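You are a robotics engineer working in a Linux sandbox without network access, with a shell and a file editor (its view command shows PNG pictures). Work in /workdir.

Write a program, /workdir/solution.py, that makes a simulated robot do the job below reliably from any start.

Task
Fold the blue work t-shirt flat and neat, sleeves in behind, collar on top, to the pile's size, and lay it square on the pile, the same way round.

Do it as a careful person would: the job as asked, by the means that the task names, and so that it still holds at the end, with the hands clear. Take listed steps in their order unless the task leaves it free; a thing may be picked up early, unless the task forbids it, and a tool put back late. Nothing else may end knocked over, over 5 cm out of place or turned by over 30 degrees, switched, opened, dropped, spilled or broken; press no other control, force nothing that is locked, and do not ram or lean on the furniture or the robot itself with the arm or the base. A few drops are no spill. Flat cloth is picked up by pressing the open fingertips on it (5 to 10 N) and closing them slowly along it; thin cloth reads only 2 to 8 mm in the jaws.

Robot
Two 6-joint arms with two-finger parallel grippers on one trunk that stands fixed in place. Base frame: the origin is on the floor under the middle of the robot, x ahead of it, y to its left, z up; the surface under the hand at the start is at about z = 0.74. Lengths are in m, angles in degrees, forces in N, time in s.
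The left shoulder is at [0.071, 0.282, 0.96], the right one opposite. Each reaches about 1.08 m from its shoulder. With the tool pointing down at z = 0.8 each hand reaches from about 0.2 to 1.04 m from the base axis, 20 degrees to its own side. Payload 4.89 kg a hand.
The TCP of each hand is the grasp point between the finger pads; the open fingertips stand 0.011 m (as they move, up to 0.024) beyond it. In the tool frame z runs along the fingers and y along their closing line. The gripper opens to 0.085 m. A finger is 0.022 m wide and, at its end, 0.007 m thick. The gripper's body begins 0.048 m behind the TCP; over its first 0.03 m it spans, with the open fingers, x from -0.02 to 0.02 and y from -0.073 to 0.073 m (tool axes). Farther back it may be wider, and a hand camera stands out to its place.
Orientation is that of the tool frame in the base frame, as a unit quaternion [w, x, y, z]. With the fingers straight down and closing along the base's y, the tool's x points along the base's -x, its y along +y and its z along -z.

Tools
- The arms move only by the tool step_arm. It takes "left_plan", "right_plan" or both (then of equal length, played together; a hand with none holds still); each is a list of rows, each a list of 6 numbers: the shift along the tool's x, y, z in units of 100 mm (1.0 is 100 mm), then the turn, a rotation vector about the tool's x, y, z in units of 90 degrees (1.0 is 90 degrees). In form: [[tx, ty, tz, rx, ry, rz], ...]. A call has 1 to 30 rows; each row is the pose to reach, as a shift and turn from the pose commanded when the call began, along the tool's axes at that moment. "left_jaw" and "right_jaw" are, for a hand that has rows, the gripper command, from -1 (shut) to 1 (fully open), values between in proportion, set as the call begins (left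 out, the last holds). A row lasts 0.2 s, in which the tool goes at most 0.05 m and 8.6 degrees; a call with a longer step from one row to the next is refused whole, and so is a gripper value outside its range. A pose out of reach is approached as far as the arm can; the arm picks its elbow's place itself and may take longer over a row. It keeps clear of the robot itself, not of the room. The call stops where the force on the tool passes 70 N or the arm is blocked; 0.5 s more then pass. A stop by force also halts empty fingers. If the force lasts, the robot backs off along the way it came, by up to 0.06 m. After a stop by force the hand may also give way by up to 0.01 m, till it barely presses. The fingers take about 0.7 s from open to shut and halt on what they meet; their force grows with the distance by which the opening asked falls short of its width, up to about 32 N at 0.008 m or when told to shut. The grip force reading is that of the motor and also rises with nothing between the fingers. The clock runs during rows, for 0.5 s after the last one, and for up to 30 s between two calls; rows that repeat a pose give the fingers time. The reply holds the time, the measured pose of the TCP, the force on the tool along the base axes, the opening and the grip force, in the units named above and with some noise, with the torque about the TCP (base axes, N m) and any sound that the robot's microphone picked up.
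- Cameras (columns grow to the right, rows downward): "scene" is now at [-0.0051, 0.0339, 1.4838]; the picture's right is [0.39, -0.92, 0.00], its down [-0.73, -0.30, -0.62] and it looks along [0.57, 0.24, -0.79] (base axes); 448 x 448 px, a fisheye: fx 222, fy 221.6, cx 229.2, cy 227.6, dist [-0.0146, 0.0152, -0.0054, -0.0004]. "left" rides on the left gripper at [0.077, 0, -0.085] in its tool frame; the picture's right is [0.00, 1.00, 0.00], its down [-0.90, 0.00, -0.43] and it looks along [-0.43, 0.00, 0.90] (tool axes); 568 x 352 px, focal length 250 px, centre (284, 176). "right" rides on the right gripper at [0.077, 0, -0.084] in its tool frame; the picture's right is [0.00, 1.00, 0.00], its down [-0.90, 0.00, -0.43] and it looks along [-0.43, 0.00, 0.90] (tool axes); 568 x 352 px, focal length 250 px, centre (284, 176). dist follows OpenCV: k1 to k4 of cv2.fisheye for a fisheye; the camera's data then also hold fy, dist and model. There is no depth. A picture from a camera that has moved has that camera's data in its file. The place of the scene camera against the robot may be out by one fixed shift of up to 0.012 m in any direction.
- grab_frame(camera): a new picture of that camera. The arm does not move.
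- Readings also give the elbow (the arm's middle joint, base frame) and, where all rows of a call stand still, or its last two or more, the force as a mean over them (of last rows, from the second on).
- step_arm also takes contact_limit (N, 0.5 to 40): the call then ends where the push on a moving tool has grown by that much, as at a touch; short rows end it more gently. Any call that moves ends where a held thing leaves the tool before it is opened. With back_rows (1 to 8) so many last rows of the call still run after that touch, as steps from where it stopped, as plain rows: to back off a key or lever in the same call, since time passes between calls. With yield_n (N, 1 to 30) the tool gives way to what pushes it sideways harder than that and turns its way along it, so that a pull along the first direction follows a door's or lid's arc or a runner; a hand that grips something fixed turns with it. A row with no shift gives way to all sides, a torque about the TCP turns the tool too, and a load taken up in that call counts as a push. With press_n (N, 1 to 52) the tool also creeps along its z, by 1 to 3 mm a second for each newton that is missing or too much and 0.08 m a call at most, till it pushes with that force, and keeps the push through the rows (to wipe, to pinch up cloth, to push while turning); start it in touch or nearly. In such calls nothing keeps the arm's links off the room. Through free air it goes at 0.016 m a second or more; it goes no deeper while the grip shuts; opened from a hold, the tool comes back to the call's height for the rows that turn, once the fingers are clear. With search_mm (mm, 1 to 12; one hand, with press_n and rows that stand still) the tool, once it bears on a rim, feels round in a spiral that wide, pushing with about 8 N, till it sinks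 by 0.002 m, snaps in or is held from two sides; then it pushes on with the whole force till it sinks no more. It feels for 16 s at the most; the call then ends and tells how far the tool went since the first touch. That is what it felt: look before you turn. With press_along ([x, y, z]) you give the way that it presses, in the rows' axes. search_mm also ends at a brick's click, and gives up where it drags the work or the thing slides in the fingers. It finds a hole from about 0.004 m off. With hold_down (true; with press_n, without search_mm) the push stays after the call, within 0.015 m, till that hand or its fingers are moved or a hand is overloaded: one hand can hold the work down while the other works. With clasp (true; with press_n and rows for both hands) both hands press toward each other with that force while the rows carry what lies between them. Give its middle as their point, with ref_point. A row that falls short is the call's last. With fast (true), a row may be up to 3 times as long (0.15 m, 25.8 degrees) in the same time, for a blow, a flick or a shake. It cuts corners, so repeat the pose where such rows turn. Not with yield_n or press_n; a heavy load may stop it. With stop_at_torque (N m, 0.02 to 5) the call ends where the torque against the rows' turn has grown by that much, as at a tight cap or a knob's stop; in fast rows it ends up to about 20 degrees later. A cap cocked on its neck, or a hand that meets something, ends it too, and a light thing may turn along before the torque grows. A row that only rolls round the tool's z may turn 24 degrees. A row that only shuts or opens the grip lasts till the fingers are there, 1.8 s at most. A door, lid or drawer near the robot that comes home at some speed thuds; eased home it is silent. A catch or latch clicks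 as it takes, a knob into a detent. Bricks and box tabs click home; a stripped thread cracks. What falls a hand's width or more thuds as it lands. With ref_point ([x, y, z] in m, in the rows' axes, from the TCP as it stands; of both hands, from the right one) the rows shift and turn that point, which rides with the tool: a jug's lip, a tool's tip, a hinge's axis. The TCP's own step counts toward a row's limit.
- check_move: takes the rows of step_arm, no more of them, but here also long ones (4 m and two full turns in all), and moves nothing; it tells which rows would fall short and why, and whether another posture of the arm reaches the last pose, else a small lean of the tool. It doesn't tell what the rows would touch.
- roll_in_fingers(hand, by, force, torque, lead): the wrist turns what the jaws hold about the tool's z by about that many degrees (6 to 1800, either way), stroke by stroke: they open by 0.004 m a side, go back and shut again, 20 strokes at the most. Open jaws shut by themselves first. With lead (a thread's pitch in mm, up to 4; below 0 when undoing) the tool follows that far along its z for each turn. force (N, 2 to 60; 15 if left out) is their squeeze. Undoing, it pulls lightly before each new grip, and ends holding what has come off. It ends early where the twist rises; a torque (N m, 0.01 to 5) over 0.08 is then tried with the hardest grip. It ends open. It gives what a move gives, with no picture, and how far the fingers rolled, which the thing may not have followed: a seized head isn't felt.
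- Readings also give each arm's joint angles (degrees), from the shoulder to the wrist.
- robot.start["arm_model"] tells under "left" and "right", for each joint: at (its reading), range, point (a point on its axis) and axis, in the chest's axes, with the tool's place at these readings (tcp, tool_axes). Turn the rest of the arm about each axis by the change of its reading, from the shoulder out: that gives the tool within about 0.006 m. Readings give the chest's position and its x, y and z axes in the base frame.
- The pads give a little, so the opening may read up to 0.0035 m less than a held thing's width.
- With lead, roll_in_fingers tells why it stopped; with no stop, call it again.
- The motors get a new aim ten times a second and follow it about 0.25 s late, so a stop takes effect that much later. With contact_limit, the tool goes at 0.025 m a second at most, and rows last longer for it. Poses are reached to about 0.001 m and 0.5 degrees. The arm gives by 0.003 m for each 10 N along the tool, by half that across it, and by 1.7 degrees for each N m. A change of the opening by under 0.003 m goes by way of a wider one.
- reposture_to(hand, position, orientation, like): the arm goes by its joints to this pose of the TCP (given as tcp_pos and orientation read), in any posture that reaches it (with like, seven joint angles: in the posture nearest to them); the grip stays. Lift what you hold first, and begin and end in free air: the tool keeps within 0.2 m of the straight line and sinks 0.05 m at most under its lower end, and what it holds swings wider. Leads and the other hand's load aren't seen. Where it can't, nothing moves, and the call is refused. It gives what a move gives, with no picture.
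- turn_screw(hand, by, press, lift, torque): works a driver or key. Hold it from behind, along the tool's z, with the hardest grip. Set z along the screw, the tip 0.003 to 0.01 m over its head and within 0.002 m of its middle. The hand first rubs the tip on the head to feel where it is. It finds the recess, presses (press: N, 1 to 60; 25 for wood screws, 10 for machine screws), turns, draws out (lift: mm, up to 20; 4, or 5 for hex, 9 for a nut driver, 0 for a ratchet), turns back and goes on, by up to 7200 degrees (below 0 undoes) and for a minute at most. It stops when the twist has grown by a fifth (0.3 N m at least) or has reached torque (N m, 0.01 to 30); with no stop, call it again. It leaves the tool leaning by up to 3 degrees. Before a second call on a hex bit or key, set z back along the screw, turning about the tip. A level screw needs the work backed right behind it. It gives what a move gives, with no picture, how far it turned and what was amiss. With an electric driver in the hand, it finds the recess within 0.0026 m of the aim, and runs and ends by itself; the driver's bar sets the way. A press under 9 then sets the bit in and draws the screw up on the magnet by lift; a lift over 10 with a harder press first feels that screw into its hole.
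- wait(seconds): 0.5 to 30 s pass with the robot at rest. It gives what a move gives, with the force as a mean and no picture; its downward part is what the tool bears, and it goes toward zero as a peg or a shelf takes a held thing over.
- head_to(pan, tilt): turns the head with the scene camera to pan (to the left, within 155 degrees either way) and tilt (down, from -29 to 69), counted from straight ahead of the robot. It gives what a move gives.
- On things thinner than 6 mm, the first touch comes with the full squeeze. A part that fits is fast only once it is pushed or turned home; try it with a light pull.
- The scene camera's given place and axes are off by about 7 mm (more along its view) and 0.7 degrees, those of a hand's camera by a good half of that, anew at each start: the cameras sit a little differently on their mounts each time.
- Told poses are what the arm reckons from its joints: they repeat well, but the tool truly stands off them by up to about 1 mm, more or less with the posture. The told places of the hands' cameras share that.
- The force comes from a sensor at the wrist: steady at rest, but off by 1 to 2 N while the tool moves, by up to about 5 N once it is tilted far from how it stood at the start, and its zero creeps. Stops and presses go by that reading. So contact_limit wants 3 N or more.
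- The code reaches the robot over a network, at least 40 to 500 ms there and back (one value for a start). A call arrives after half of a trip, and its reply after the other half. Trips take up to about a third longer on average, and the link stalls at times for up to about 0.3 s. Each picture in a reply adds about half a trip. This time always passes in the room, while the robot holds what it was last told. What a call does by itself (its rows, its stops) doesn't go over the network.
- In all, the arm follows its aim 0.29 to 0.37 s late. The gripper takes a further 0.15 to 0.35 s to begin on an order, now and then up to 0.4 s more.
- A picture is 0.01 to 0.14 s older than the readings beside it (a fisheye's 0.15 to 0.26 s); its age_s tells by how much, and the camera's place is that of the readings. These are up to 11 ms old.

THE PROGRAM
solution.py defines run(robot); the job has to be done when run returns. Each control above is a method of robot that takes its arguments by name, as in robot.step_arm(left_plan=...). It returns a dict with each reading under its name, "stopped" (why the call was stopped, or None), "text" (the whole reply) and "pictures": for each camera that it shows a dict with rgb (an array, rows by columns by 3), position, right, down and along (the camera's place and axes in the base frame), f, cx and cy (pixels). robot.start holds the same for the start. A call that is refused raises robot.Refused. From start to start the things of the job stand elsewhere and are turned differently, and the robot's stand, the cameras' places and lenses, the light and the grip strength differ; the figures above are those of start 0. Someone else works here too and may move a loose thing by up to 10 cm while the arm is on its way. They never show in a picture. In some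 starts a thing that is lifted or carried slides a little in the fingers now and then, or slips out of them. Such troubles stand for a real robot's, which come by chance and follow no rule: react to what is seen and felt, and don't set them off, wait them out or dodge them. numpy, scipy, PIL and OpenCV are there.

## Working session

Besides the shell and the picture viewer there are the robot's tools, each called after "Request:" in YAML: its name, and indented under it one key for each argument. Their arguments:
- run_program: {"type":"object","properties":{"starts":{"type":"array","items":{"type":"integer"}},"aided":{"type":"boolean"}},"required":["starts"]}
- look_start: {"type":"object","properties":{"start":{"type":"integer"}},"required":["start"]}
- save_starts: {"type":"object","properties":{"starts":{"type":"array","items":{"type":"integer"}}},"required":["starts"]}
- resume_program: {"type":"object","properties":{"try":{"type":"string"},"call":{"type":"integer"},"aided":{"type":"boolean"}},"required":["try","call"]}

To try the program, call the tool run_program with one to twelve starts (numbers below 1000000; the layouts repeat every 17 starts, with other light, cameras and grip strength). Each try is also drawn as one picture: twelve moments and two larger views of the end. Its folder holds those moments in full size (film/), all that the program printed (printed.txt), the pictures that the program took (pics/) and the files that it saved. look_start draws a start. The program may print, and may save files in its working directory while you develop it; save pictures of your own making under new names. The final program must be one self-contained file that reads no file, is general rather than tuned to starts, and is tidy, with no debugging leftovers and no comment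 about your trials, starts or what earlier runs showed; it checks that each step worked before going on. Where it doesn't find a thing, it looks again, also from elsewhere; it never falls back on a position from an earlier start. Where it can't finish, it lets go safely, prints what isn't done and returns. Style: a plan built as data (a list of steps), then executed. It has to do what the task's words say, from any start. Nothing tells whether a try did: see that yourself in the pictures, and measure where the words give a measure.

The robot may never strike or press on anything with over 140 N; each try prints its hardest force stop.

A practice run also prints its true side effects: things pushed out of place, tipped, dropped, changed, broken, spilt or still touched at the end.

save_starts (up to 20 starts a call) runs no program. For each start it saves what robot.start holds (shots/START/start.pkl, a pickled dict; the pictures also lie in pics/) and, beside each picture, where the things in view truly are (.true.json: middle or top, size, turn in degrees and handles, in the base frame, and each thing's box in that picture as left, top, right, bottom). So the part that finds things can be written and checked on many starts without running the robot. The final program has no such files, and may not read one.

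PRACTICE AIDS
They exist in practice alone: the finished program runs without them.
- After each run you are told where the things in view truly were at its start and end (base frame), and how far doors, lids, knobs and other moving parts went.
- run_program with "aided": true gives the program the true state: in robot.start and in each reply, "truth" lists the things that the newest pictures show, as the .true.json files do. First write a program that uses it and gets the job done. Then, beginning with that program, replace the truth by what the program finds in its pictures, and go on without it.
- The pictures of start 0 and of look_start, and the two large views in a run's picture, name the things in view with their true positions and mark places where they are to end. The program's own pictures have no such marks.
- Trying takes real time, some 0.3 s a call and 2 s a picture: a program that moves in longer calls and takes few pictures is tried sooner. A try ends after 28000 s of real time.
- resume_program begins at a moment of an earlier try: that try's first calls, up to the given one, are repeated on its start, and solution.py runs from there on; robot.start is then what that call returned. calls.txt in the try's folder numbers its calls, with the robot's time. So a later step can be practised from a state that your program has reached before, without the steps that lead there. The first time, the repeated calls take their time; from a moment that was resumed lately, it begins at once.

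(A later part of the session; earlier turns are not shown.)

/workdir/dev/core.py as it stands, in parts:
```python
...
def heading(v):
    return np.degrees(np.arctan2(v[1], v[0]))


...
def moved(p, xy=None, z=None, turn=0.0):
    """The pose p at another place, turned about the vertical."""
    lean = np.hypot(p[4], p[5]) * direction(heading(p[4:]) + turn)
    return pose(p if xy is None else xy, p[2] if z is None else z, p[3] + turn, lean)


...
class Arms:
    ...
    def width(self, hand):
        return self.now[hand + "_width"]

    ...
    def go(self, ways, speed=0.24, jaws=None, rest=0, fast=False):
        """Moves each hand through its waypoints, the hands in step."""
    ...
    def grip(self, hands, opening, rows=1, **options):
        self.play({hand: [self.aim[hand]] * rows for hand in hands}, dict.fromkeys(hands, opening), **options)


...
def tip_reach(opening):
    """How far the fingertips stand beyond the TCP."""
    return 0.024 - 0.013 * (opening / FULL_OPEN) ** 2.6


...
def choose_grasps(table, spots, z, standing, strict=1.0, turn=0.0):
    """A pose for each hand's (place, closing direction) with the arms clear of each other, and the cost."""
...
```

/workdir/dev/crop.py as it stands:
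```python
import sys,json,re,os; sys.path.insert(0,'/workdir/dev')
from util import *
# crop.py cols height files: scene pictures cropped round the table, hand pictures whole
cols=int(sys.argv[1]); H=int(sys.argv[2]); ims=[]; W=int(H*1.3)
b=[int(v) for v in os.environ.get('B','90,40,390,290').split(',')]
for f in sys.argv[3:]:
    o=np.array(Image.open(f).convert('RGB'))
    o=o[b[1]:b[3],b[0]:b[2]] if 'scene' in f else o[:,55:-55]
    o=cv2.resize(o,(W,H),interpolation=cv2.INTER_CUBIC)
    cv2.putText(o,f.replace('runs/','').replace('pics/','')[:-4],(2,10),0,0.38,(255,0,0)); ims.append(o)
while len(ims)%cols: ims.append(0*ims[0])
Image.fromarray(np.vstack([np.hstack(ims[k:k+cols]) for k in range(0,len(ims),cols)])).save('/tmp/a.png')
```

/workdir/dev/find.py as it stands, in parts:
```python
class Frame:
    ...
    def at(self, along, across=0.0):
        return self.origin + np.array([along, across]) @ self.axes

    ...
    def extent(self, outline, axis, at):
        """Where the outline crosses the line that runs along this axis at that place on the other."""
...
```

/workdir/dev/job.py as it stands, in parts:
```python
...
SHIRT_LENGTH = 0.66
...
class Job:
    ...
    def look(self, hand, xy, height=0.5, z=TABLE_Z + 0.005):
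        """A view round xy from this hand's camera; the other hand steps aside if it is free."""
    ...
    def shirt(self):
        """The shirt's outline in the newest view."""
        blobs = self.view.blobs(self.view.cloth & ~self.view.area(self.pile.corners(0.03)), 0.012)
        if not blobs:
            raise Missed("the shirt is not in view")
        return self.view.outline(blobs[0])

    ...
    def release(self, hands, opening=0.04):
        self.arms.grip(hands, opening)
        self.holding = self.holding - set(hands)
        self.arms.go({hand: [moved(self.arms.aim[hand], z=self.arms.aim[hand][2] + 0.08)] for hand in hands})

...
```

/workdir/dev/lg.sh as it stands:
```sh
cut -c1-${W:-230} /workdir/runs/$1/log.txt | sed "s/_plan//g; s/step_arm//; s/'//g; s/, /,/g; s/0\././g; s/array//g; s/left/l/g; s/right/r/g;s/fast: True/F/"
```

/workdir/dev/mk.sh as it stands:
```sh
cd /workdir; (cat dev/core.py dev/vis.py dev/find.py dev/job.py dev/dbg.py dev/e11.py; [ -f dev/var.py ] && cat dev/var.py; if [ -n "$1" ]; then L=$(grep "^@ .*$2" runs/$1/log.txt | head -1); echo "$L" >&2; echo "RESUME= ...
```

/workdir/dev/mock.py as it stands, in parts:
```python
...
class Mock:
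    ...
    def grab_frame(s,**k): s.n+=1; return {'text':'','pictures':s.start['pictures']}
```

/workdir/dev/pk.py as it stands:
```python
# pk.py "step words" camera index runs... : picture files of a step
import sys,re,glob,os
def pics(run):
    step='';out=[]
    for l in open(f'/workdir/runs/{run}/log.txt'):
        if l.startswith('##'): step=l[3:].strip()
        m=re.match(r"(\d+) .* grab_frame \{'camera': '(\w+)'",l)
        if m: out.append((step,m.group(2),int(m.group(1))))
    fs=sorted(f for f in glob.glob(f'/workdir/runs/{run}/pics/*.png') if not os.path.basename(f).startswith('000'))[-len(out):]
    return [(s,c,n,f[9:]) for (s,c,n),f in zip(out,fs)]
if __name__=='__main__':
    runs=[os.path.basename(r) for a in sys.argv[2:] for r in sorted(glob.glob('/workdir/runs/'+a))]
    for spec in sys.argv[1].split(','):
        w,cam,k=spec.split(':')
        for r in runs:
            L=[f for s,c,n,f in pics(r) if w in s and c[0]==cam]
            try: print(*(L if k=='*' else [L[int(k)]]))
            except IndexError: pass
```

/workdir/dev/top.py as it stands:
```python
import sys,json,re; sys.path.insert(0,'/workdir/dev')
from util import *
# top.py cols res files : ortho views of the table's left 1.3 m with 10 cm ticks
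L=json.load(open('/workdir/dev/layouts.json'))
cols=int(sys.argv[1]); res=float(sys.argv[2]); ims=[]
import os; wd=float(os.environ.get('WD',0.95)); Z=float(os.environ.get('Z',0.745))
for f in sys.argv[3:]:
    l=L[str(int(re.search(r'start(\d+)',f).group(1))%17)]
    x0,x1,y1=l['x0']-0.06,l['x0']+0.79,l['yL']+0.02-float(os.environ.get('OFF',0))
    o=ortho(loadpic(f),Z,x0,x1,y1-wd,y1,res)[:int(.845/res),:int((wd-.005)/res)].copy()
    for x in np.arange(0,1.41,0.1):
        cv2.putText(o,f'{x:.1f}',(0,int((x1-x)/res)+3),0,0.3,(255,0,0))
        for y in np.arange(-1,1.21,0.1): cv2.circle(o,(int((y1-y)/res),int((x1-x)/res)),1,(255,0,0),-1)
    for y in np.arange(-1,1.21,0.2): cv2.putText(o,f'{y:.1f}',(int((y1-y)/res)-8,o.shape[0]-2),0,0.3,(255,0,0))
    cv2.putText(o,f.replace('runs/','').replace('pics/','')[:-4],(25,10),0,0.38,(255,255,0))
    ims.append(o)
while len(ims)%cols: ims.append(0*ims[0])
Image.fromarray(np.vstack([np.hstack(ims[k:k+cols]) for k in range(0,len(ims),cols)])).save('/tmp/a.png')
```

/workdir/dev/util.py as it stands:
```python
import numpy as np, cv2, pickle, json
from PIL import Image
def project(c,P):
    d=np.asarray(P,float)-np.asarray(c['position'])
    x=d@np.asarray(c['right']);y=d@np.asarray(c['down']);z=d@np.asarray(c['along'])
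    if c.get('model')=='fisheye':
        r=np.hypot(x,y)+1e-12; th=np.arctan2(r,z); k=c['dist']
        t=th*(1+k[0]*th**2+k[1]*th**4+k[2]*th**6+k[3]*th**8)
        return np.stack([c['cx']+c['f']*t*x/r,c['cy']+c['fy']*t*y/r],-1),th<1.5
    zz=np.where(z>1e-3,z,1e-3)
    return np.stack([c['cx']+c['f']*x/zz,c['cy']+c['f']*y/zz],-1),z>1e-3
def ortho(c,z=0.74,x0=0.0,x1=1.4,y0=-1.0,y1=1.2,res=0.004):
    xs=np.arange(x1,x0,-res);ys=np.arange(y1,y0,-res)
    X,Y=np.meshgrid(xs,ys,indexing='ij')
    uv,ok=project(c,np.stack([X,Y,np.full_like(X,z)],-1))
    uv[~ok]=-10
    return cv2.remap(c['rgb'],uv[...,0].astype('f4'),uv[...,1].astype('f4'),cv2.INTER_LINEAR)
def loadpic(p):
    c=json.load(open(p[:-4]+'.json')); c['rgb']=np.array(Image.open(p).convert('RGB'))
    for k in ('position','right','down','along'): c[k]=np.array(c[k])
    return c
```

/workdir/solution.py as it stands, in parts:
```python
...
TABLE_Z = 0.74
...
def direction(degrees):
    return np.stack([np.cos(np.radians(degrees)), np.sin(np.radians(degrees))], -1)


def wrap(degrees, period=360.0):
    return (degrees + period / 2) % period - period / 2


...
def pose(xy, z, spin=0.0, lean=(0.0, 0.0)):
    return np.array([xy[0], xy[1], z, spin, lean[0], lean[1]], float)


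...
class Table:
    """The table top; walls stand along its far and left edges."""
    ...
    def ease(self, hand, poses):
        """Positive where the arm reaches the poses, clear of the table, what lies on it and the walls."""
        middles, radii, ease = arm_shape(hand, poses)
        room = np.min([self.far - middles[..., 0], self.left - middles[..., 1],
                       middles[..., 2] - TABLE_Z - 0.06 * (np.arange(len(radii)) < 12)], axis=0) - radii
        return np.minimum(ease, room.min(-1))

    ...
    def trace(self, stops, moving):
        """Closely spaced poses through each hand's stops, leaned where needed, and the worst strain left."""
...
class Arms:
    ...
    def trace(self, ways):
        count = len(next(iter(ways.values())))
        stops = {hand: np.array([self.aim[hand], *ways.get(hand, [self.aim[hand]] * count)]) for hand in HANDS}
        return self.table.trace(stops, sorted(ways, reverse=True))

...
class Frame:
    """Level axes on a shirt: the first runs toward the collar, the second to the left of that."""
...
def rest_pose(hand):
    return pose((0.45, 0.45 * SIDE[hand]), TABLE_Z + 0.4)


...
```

View /tmp/a.png

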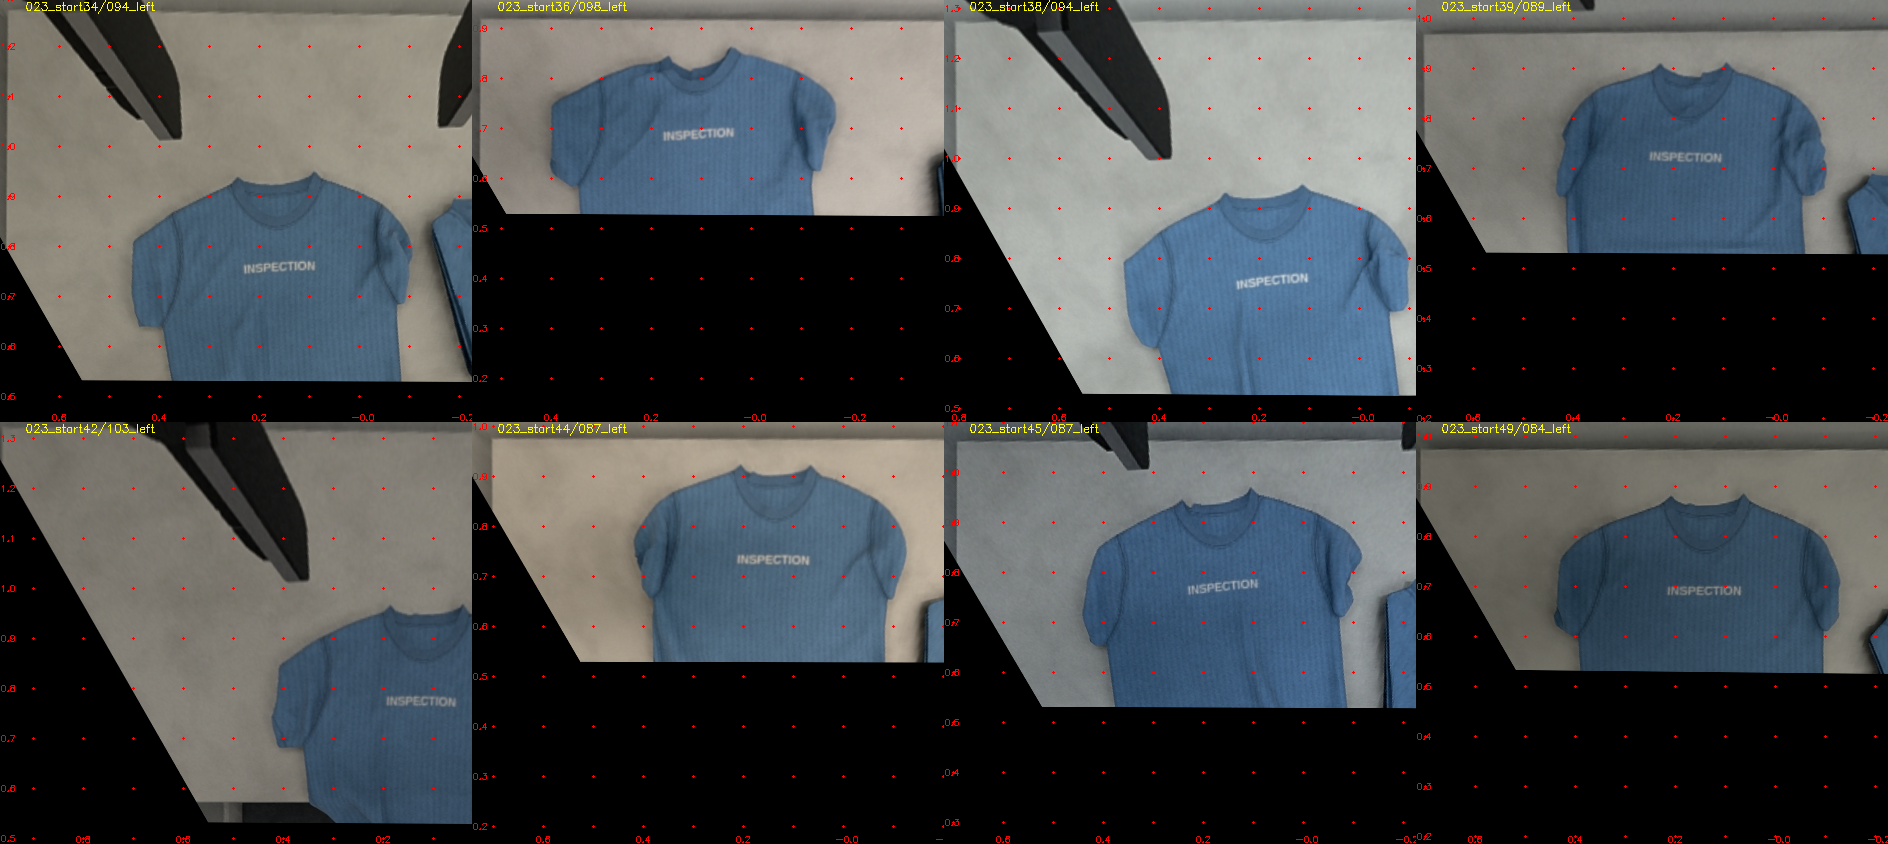

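```bash
cd /workdir; grep '^157' runs/023_start38/log.txt | cut -c1-900; ls runs/023_start38 runs/023_start38/film; rm -f /tmp/a.png; B=150,60,448,290 python3 dev/crop.py 3 450 $(ls runs/023_start38/pics/*scene.png | tail -2) $(ls runs/023_start38/pics/*right.png | tail -1); for r in 34 42; do W=150 sh dev/lg.sh 023_start$r | grep -v '^@' | sed -n '/push the pile/,$p'; done
```

```text
157 [2150r 249.7s] step_arm {'right_plan': 11} r:[0.615, -0.362, 0.766] F[-3.1, -2.3, 3.0] w0.0863 stops so far: 1, the hardest at 70 N stopped in row 9 (right hand): the force on the tool passed its limit at 70 N (the readings are from after the stop); the commanded pose is now the measured one 
runs/023_start38:
calls.txt
film
film.png
log.txt
pics
printed.txt
solution.py

runs/023_start38/film:
00_0s.png
01_11s.png
02_33s.png
03_52s.png
04_74s.png
05_96s.png
06_122s.png
07_150s.png
08_185s.png
09_202s.png
10_231s.png
11_250s.png
## push the pile back to its place
157 [2426r 295.9s]  {F,r: 2,r_jaw: 1.0,l: 2} l:[.451,.451,1.14] F[-.1,.1,.2] w.04 r:[.657,
158 [2426r 295.9s] grab_frame {camera: r} taken ([[.777,-.237,.783],[.808,-.278,.781],[.789,-.267,.792],[.758,-.217,.79
159 [2431r 30.0s]  {r: 14} r:[.682,-.132,.755] F[.8,-1.8,.2] w.0852 
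160 [2458r 303.1s]  {r: 10} r:[.725,-.278,.756] F[-.3,1.4,1.7] w.0852 
161 [2466r 304.3s]  {r: 1} r:[.713,-.241,.756] F[.6,-1.7,.5] w.0852 
162 [2468r 305.8s]  {r: 3} r:[.714,-.24,.885] F[.4,-1.2,.0] w.0852 
163 [2470r 307.9s]  {F,r: 6,r_jaw: 1.0,l: 6} l:[.451,.45,1.14] F[.0,-.2,-.7] w.04 r:[.686,
164 [2470r 307.9s] grab_frame {camera: r} taken ([[.814,-.355,.784],[.845,-.395,.781],[.826,-.385,.792],[.795,-.335,.78
PILE [ .774 -.433] 16.846395215811878 .0016488602
165 [2472r 309.7s]  {F,r: 2,r_jaw: 1.0,l: 2} l:[.451,.451,1.14] F[-.2,.1,-.2] w.04 r:[.687
166 [2472r 309.7s] grab_frame {camera: r} taken ([[.814,-.355,.784],[.845,-.395,.781],[.826,-.385,.792],[.795,-.335,.78
167 [2475r 313.2s]  {r: 11} r:[.549,-.502,.757] F[.2,.4,-.3] w.0852 
168 [2490r 315.6s]  {r: 7} r:[.647,-.471,.76] F[-7.8,-2.5,12.0] w.0864 
169 [2495r 316.8s]  {r: 1} r:[.626,-.477,.756] F[-.4,.3,-.1] w.0852 stopped in row 1 (r hand): the held thing l t
170 [2496r 317.9s]  {r: 1} r:[.61,-.48,.76] F[-.2,.3,.0] w.0852 
171 [2497r 319.4s]  {r: 3} r:[.609,-.481,.89] F[-.5,.2,-.2] w.0852 
172 [2498r 321.4s]  {F,r: 5,r_jaw: 1.0,l: 5} l:[.451,.451,1.14] F[.2,.2,-.4] w.04 r:[.685,
173 [2498r 321.4s] grab_frame {camera: r} taken ([[.861,-.33,.784],[.894,-.369,.781],[.875,-.36,.792],[.841,-.311,.789]
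PILE [ .826 -.41 ] 19.846395215811878 .0015213175
## push the pile back to its place
160 [2399r 316.9s]  {F,r: 2,r_jaw: 1.0,l: 2} l:[.452,.45,1.137] F[.5,.0,.2] w.0396 r:[.652
161 [2400r 316.9s] grab_frame {camera: r} taken ([[.842,-.236,.786],[.813,-.314,.783],[.795,-.305,.797],[.811,-.199,.80
162 [2402r 321.6s]  {r: 15} r:[.736,-.472,.76] F[-.3,-.5,-.1] w.0848 
163 [2441r 326.3s]  {r: 18} r:[.7,-.199,.765] F[1.5,-1.2,14.0] w.0868 
164 [2446r 327.7s]  {r: 1} r:[.694,-.228,.758] F[.1,-1.0,-.5] w.0848 stopped in row 1 (r hand): the held thing l t
165 [2447r 329.0s]  {r: 1} r:[.694,-.234,.76] F[-.3,.0,-.1] w.0848 
166 [2448r 33.7s]  {r: 3} r:[.694,-.234,.89] F[.5,-.4,-.4] w.0848 
167 [2450r 333.1s]  {F,r: 7,r_jaw: 1.0,l: 7} l:[.452,.449,1.136] F[.4,.0,.1] w.0396 r:[.58
168 [2451r 333.1s] grab_frame {camera: r} taken ([[.826,-.003,.786],[.793,-.08,.782],[.775,-.07,.797],[.798,.036,.802]]
PILE [ .713 -.043] 1.4113431171838648 .0028473015
169 [2452r 335.4s]  {F,r: 2,r_jaw: 1.0,l: 2} l:[.452,.449,1.136] F[.1,-.2,-.6] w.0396 r:[.
170 [2453r 335.4s] grab_frame {camera: r} taken ([[.826,-.003,.786],[.793,-.08,.782],[.775,-.07,.797],[.798,.036,.802]]
171 [2456r 339.3s]  {r: 11} r:[.483,-.049,.76] F[-.5,.3,-.4] w.0848 
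172 [2483r 342.8s]  {r: 12} r:[.658,-.014,.765] F[-1.0,-.2,14.1] w.088 
173 [2492r 344.3s]  {r: 1} r:[.625,-.009,.762] F[-3.9,1.0,2.6] w.086 stopped in row 1 (r hand): the held thing l the
174 [2497r 345.6s]  {r: 1} r:[.623,-.009,.76] F[-1.2,.5,2.7] w.0856 
175 [2500r 347.3s]  {r: 3} r:[.622,-.01,.889] F[-.5,.2,-.6] w.0848 
176 [2502r 349.5s]  {F,r: 5,r_jaw: 1.0,l: 5} l:[.452,.448,1.137] F[-.2,-.5,.4] w.0396 r:[.
177 [2503r 349.5s] grab_frame {camera: r} taken ([[.97,-.003,.787],[.929,-.076,.782],[.912,-.064,.796],[.946,.04,.802]]
PILE [ .86  -.025] -6.088656882816135 .005262936
```

View /tmp/a.png

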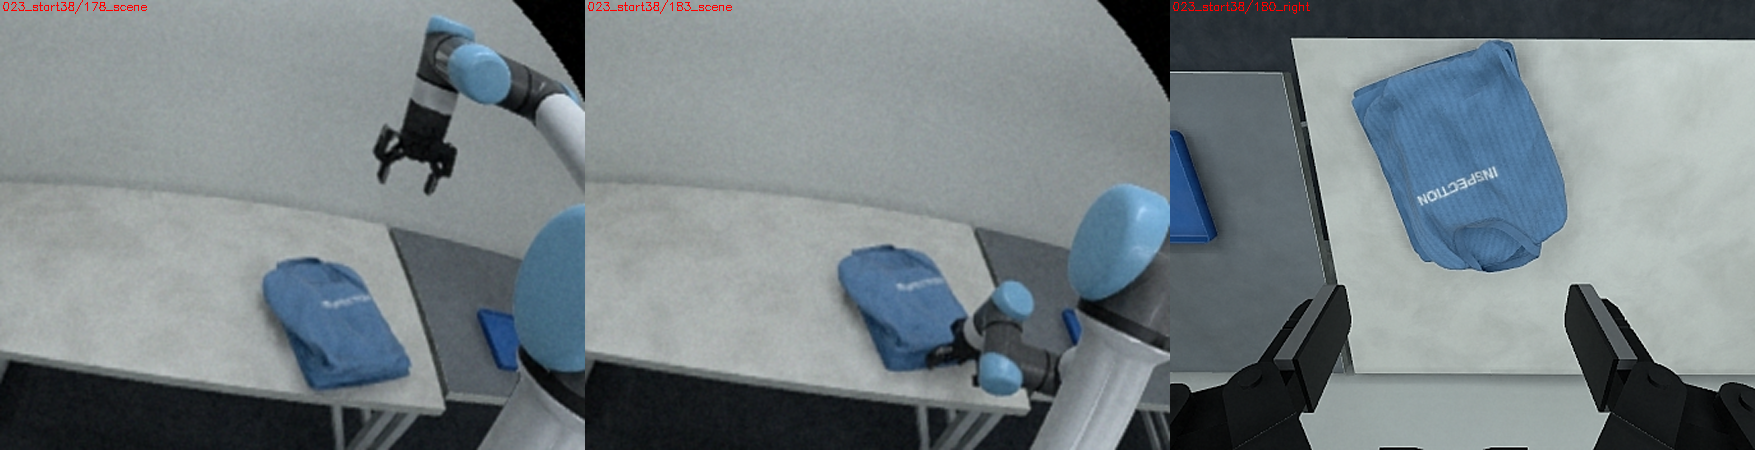

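```bash
cd /workdir; sh dev/mk.sh; cat > /tmp/t.py <<'E'
import sys; sys.path.insert(0,'/workdir')
from solution import *
T=Table(0.525, 1.3, -0.5702, 0.8473); pile=Frame([0.7446, -0.3168],18.63,np.array([0.3611, 0.273]))
axis,shift,turn=0,0.12,0
def at_side(part, gap, height):
    way = np.sign(shift) * direction(pile.angle + 90 * axis + turn * part)
    place = pile.origin + shift * part * pile.axes[axis] - way * (pile.size[axis] / 2 + 0.013 + gap)
    return pose(place, TABLE_Z + height, wrap(pile.angle + 90 * axis, 180) + turn * part, 15 * way)
st=np.array([at_side(0,.04,.02),at_side(0,0,.02),at_side(1,0,.02)])
print(st,T.ease('right',st))
p,s=T.trace({'right':st,'left':np.array([rest_pose('left')]*3)},['right']); print(p,s)
E
python3 /tmp/t.py; grep -n '^15[4-7]' runs/023_start38/calls.txt | cut -c1-1200
```

```text
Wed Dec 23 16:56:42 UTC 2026
[[ 0.523 -0.391  0.76  18.63  14.214  4.792]
 [ 0.561 -0.379  0.76  18.63  14.214  4.792]
 [ 0.675 -0.34   0.76  18.63  14.214  4.792]] [0.017 0.017 0.017]
{'right': array([[ 0.523, -0.391,  0.76 , 18.63 , 14.214,  4.792],
       [ 0.542, -0.385,  0.76 , 18.63 , 14.214,  4.792],
       [ 0.561, -0.379,  0.76 , 18.63 , 14.214,  4.792],
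       [ 0.59 , -0.369,  0.76 , 18.63 , 14.214,  4.792],
       [ 0.618, -0.359,  0.76 , 18.63 , 14.214,  4.792],
       [ 0.646, -0.35 ,  0.76 , 18.63 , 14.214,  4.792],
       [ 0.675, -0.34 ,  0.76 , 18.63 , 14.214,  4.792]])} 0.0
154:154 244.3 s step_arm
155:155 244.3 s grab_frame
156:156 247.4 s step_arm
157:157 249.7 s step_arm
```

```bash
cd /workdir; cat shots/0/pics/000_scene.true.json | head -c 2500; echo; for r in 34 38 42 44 45 49; do grep "grab_frame" runs/023_start$r/log.txt | tail -1 | cut -d'(' -f2-; done
```

```text
{"time_s": 0.0, "things": [{"name": "blue work t-shirt", "centre": [0.715, 0.051, 0.781], "corners": [[0.855, 0.036, 0.742], [0.732, 0.17, 0.747], [0.581, 0.106, 0.752], [0.69, -0.06, 0.769]], "top_z": 0.881, "own_corners": [[0.584, 0.108, 0.742], [0.717, 0.069, 0.741], [0.622, -0.017, 0.743], [0.654, 0.136, 0.741]], "lies_open": 0.13, "neck": [0.853, 0.029, 0.749], "box": [259, 185, 314, 233]}, {"name": "folded work t-shirt", "centre": [0.838, -0.392, 0.769], "size": [0.286, 0.372, 0.02], "yaw": -73.0, "tilt": 0, "foot_top_z": [0.76, 0.779], "box": [345, 195, 406, 256]}, {"name": "folded work t-shirt", "centre": [0.842, -0.399, 0.749], "size": [0.286, 0.372, 0.02], "yaw": -76.0, "tilt": 0, "foot_top_z": [0.736, 0.762], "box": [346, 204, 404, 260]}]}
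[[0.861, -0.33, 0.784], [0.894, -0.369, 0.781], [0.875, -0.36, 0.792], [0.841, -0.311, 0.789]], [1.007, -0.306, 0.786], 0.29, 0.836, [[1.022, -0.426, 0.793], [0.887, -0.209, 0.779], [0.615, -0.358, 0.809], [0.747, -0.577, 0.786]])
[[0.854, -0.211, 0.781], [0.87, -0.261, 0.782], [0.861, -0.308, 0.788], [0.81, -0.174, 0.8]], [0.985, -0.187, 0.779], 0.29, 0.834, [[0.982, -0.326, 0.795], [0.87, -0.099, 0.784], [0.596, -0.232, 0.799], [0.713, -0.457, 0.783]])
[[0.97, -0.003, 0.787], [0.929, -0.076, 0.782], [0.912, -0.064, 0.796], [0.946, 0.04, 0.802]], [1.043, -0.049, 0.793], 0.3, 0.829, [[1.011, 0.083, 0.783], [0.694, 0.117, 0.79], [0.694, -0.116, 0.789], [0.977, -0.19, 0.786]])
[[0.607, -0.213, 0.791], [0.578, -0.314, 0.782], [0.577, -0.293, 0.795], [0.578, -0.25, 0.793]], [0.679, -0.302, 0.806], 0.3, 0.824, [[0.654, -0.184, 0.785], [0.336, -0.168, 0.788], [0.308, -0.407, 0.78], [0.641, -0.427, 0.789]])
[[0.718, -0.207, 0.787], [0.701, -0.303, 0.785], [0.686, -0.29, 0.791], [0.659, -0.257, 0.804]], [0.797, -0.289, 0.78], 0.31, 0.826, [[0.756, -0.411, 0.787], [0.746, -0.15, 0.782], [0.433, -0.15, 0.794], [0.456, -0.439, 0.78]])
[[0.524, -0.261, 0.782], [0.555, -0.371, 0.791], [0.549, -0.338, 0.79], [0.537, -0.285, 0.796]], [0.667, -0.28, 0.781], 0.28, 0.83, [[0.674, -0.411, 0.789], [0.594, -0.197, 0.787], [0.306, -0.293, 0.794], [0.363, -0.544, 0.79]])
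```

```bash
cd /workdir; rm -f /tmp/a.png; python3 dev/top.py 4 0.002 $(python3 dev/pk.py "pinch the cross:l:0" "023_*")
```

```text
(no output)
```

View /tmp/a.png

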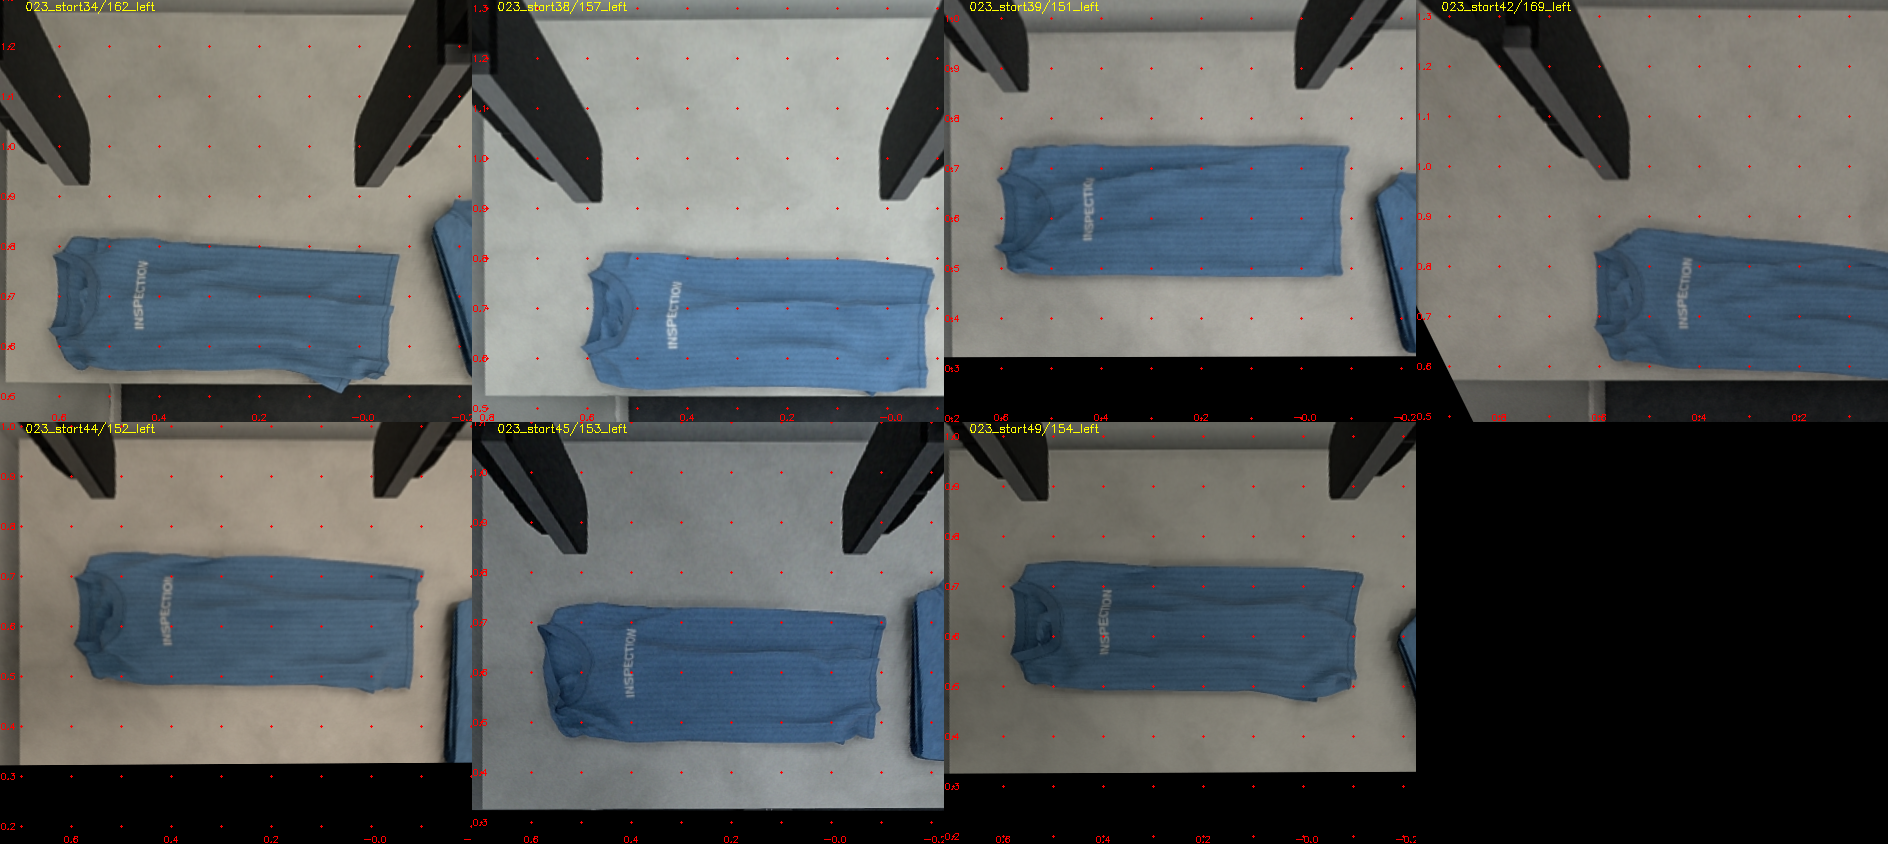

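```bash
cd /workdir; rm -f /tmp/a.png; python3 dev/top.py 4 0.002 $(python3 dev/pk.py "pinch the second:l:0" "023_*")
```

```text
(no output)
```

View /tmp/a.png

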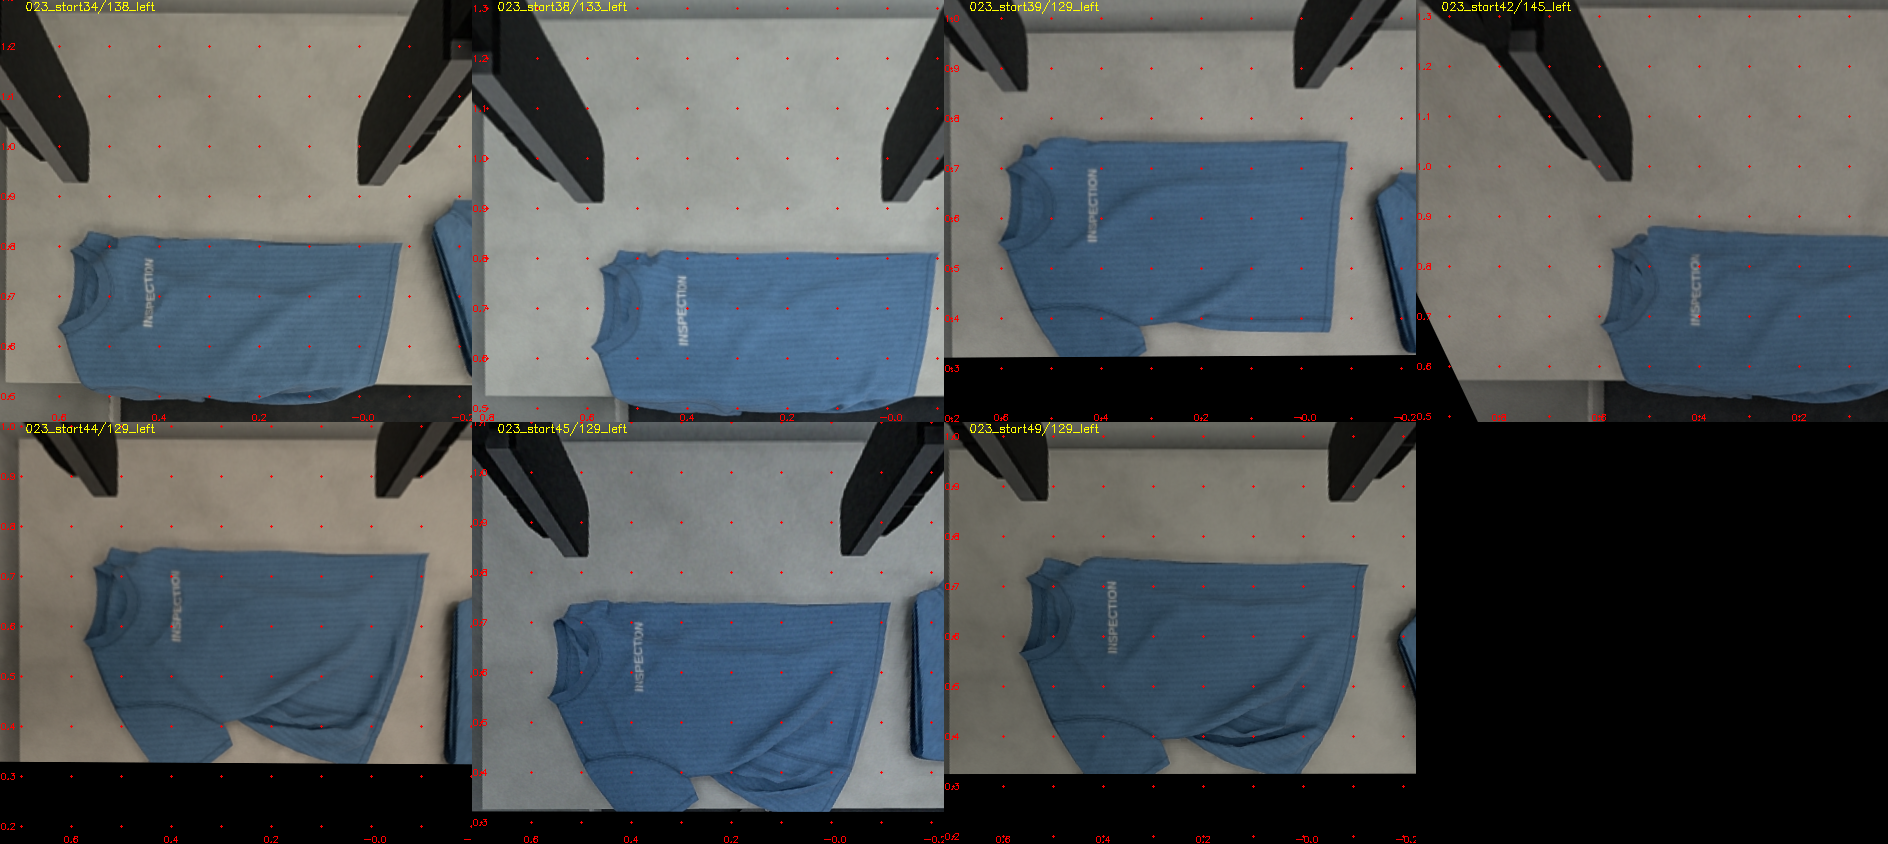

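```bash
cd /workdir; rm -f /tmp/a.png; B=70,60,350,275 python3 dev/crop.py 4 340 $(python3 dev/pk.py "fold the second:s:0,fold the second:s:1" 023_start34 023_start39 023_start45 023_start49)
```

```text
(no output)
```

View /tmp/a.png

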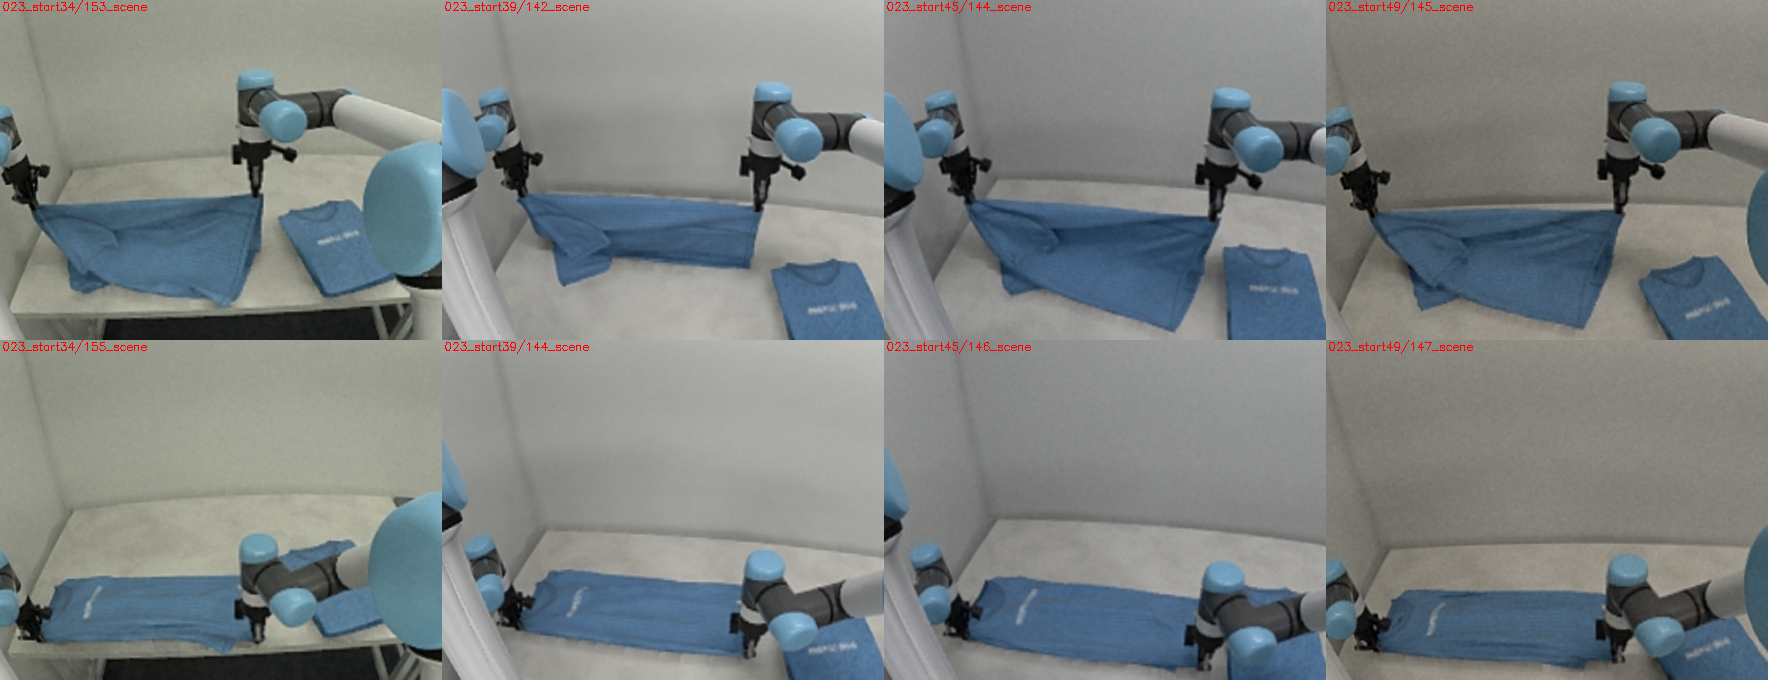

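```bash
cd /workdir; for r in 34 38 39 42 44 45 49; do echo $r $(grep -E "press_n': 7" runs/023_start$r/log.txt | sed 's/.*}//; s/F\[[^]]*\]//g; s/\[[^]]*\]//g; s/0\././g; s/: *w//g' | tr '\n' '|'); done; rm -f /tmp/a.png;  python3 dev/crop.py 4 340 $(python3 dev/pk.py "pinch the hem on:r:0" "023_*") $(python3 dev/pk.py "turn the shirt:s:0" "023_start45")
```

```text
34 l.0068 | r.0048 | l.0048 | l.004 r.004 | l.006 | r.0048 | l.0032 r.002 | l.0088 r.0048 |
38 l.004 | r.0036 | l.0032 | l.0036 r.0036 | l.0044 | r.002 | l.0032 r.004 | l.0084 r.0044 |
39 l.0056 | r.0052 | l.0048 | l.0032 r.0056 | l.0024 | r.0036 | l.0043 r.0041 | l.006 r.0076 |
42 l.0036 | r.0072 | l.004 | l.002 r.0036 | l.0024 | r.002 | l.0032 r.002 | l.0068 r.0036 |
44 l.0044 | r.0036 | l.004 | l.0048 r.0032 | l.0044 | r.002 | l.0032 r.002 | l.0068 r.0068 |
45 l.006 | r.0045 | l.0047 | l.0047 r.0035 | l.0027 | r.0035 | l.0035 r.0025 | l.0067 r.0053 |
49 l.0053 | r.004 | l.0035 | l.0033 r.002 | l.0044 | r.0015 | l.0029 r.0024 | l.0077 r.0044 |
```

View /tmp/a.png

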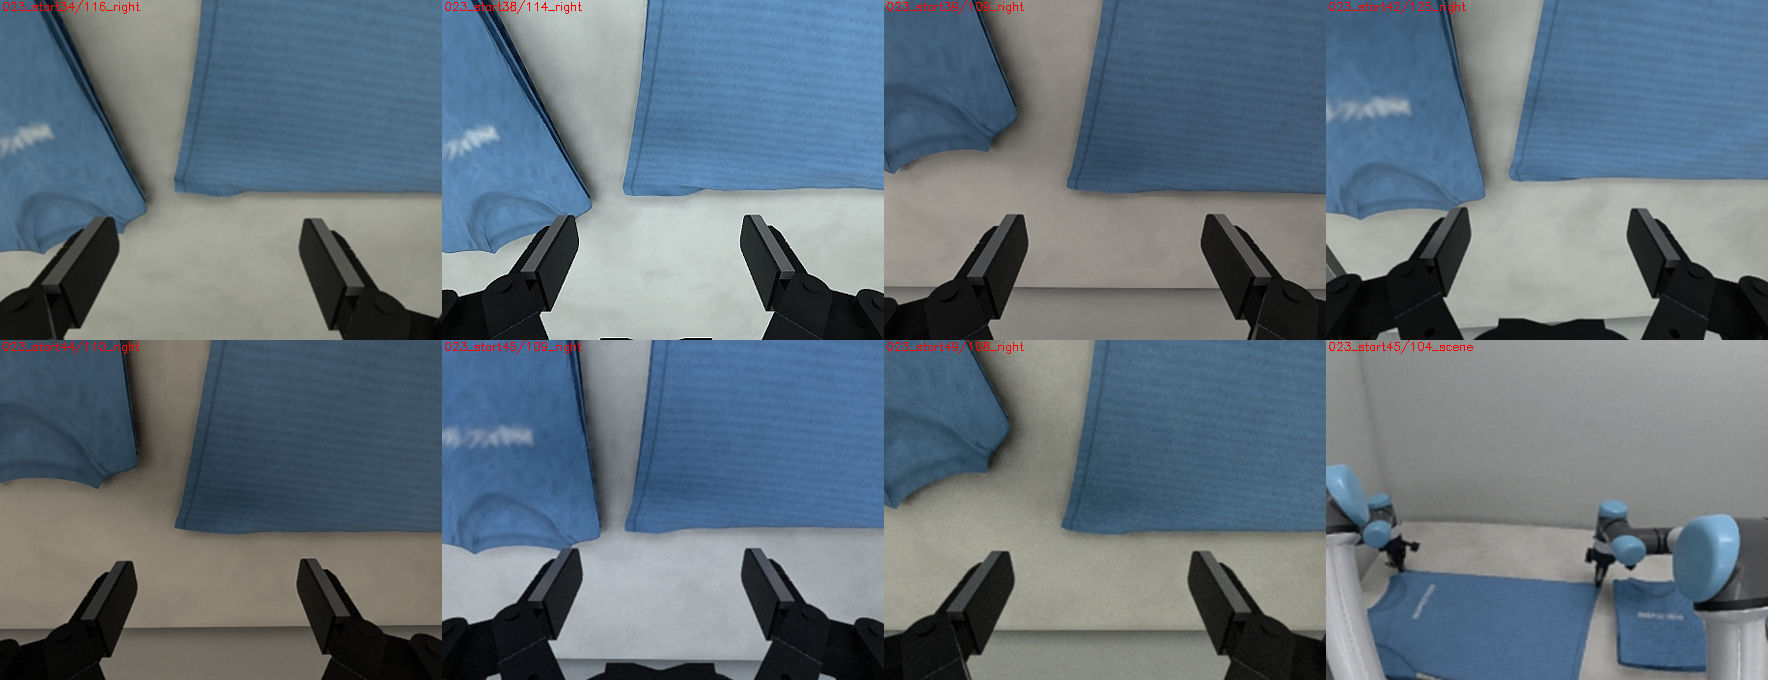

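```bash
cd /workdir; for r in 34 45; do W=140 sh dev/lg.sh 023_start$r | sed -n '/pinch the hem on/,/pinch the second/p' | grep -o 'r:.*' | grep -o 'w\.[0-9]*' | tr '\n' ' '; echo; done
cat > dev/var.py <<'E'
V=dict(pull=1.5,ins=0.06,xo=0.085,add=0.01,lean=40,end=0.02,narrow=0.012)
VARS={}
def xp(job):
    arms=job.arms
    job.release(["right"])
    corner = job.arms.aim["left"][:2] - [0, SHIRT_LENGTH - 0.065]
    T=[(.09,.035,7,.016),(.17,.035,7,.016),(.25,.05,7,.016),(.33,.065,7,.016),
       (.10,.05,7,.016),(.18,.065,7,.016),(.26,.035,12,.016),(.34,.05,12,.016),
       (.08,.065,7,.016),(.16,.05,7,.028),(.24,.05,7,.028),(.32,.035,7,.028)]
    for k,(across,op,F,ins) in enumerate(T):
        if k%4==0:
            job.look("right", corner - [0.2, -0.05], 0.4); outline=job.shirt()
            line = Frame(corner, heading((0.09, SHIRT_LENGTH)))
        spot=line.at(line.extent(outline, 0, across)[0] + ins, across)
        g,_=choose_grasps(job.table,{"right":(spot,line.angle+90)},TABLE_Z+tip_reach(op)+0.002,arms.aim,3.0,0); g=g["right"]
        arms.go({"right":[moved(g,z=g[2]+0.04),moved(g,z=g[2]+0.012)]},0.5,{"right":op},fast=True,rest=1)
        arms.go({"right":[g]},0.04)
        arms.grip(["right"],0,press_n=float(F)); w=arms.width("right"); p=arms.aim["right"]
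        arms.go({"right":[moved(p,z=p[2]+0.06)]}); w2=arms.width("right")
        job.robot.grab_frame(camera="right")
        print(across,op,F,ins,'->',w,w2)
        arms.go({"right":[p]})
        arms.grip(["right"],op+0.005,press_n=4.0)
        arms.go({"right":[moved(p,z=p[2]+0.05)]})
    job.look("right", corner - [0.2, -0.05], 0.4)
PLAN=[("pinch the hem on the first fold line",xp)]
E
sh dev/mk.sh 023_start45 "pinch the hem on"
```

```text
w.0404 w.0404 w.0852 w.0352 w.0352 w.0356 w.0048 w.0048 w.0048 w.0048 w.0048 w.0048 w.0048 w.0048 w.0056 w.0048 w.0396 
w.04 w.04 w.0853 w.0348 w.0348 w.0352 w.0035 w.0027 w.0027 w.0027 w.0027 w.0027 w.0027 w.0027 w.0408 
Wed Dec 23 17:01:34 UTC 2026@ 83 ('pinch the hem on the first fold line', [0.3275, 1.075, -0.7066, 0.6984], [0.6046, -0.2951, 0.5435, 0.3542, 0.2722], ['left', 'right'])
```

Request:
resume_program:
  try: "023_start45"
  call: 83
  aided: true

```text
start 45: the program ran to its end; ended at 334 s after 106 calls; force stops 0; side effects: work tee is still touched; picture: runs/024_start45/film.png
truly, at the start (base frame, m): blue work t-shirt middle [0.564, 0.065, 0.781], its own corners (two of the hem, then the upper outer ends) [[0.436, 0.127, 0.742], [0.567, 0.083, 0.741], [0.469, 0.001, 0.743], [0.506, 0.153, 0.741]], the middle of its top edge [0.701, 0.038, 0.749], 13% lying open; folded work t-shirt middle [0.608, -0.291, 0.769], turned -89.0 degrees; folded work t-shirt middle [0.614, -0.299, 0.749], turned -92.0 degrees
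truly, at the end (base frame, m): blue work t-shirt middle [0.558, 0.259, 0.745], its own corners (two of the hem, then the upper outer ends) [[0.411, -0.088, 0.747], [0.694, -0.11, 0.741], [0.557, 0.409, 0.741], [0.309, 0.438, 0.691]], the middle of its top edge [0.63, 0.544, 0.744], 70% lying open
0.09 0.035 7 0.016 -> 0.004 0.0035
0.17 0.035 7 0.016 -> 0.004 0.0035
0.25 0.05 7 0.016 -> 0.004 0.004
0.33 0.065 7 0.016 -> 0.0073 0.0073
0.1 0.05 7 0.016 -> 0.004 0.0035
0.18 0.065 7 0.016 -> 0.0045 0.004
0.26 0.035 12 0.016 -> 0.0032 0.0027
0.34 0.05 12 0.016 -> 0.006 0.0045
0.08 0.065 7 0.016 -> 0.0045 0.0045
0.16 0.05 7 0.028 -> 0.0035 0.0035
0.24 0.05 7 0.028 -> 0.006 0.0055
0.32 0.035 7 0.028 -> 0.004 0.004
done 106
```

```bash
cd /workdir; rm -f /tmp/a.png; python3 dev/crop.py 4 300 $(ls runs/024_start45/pics/*right.png | tail -16)
```

```text
(no output)
```

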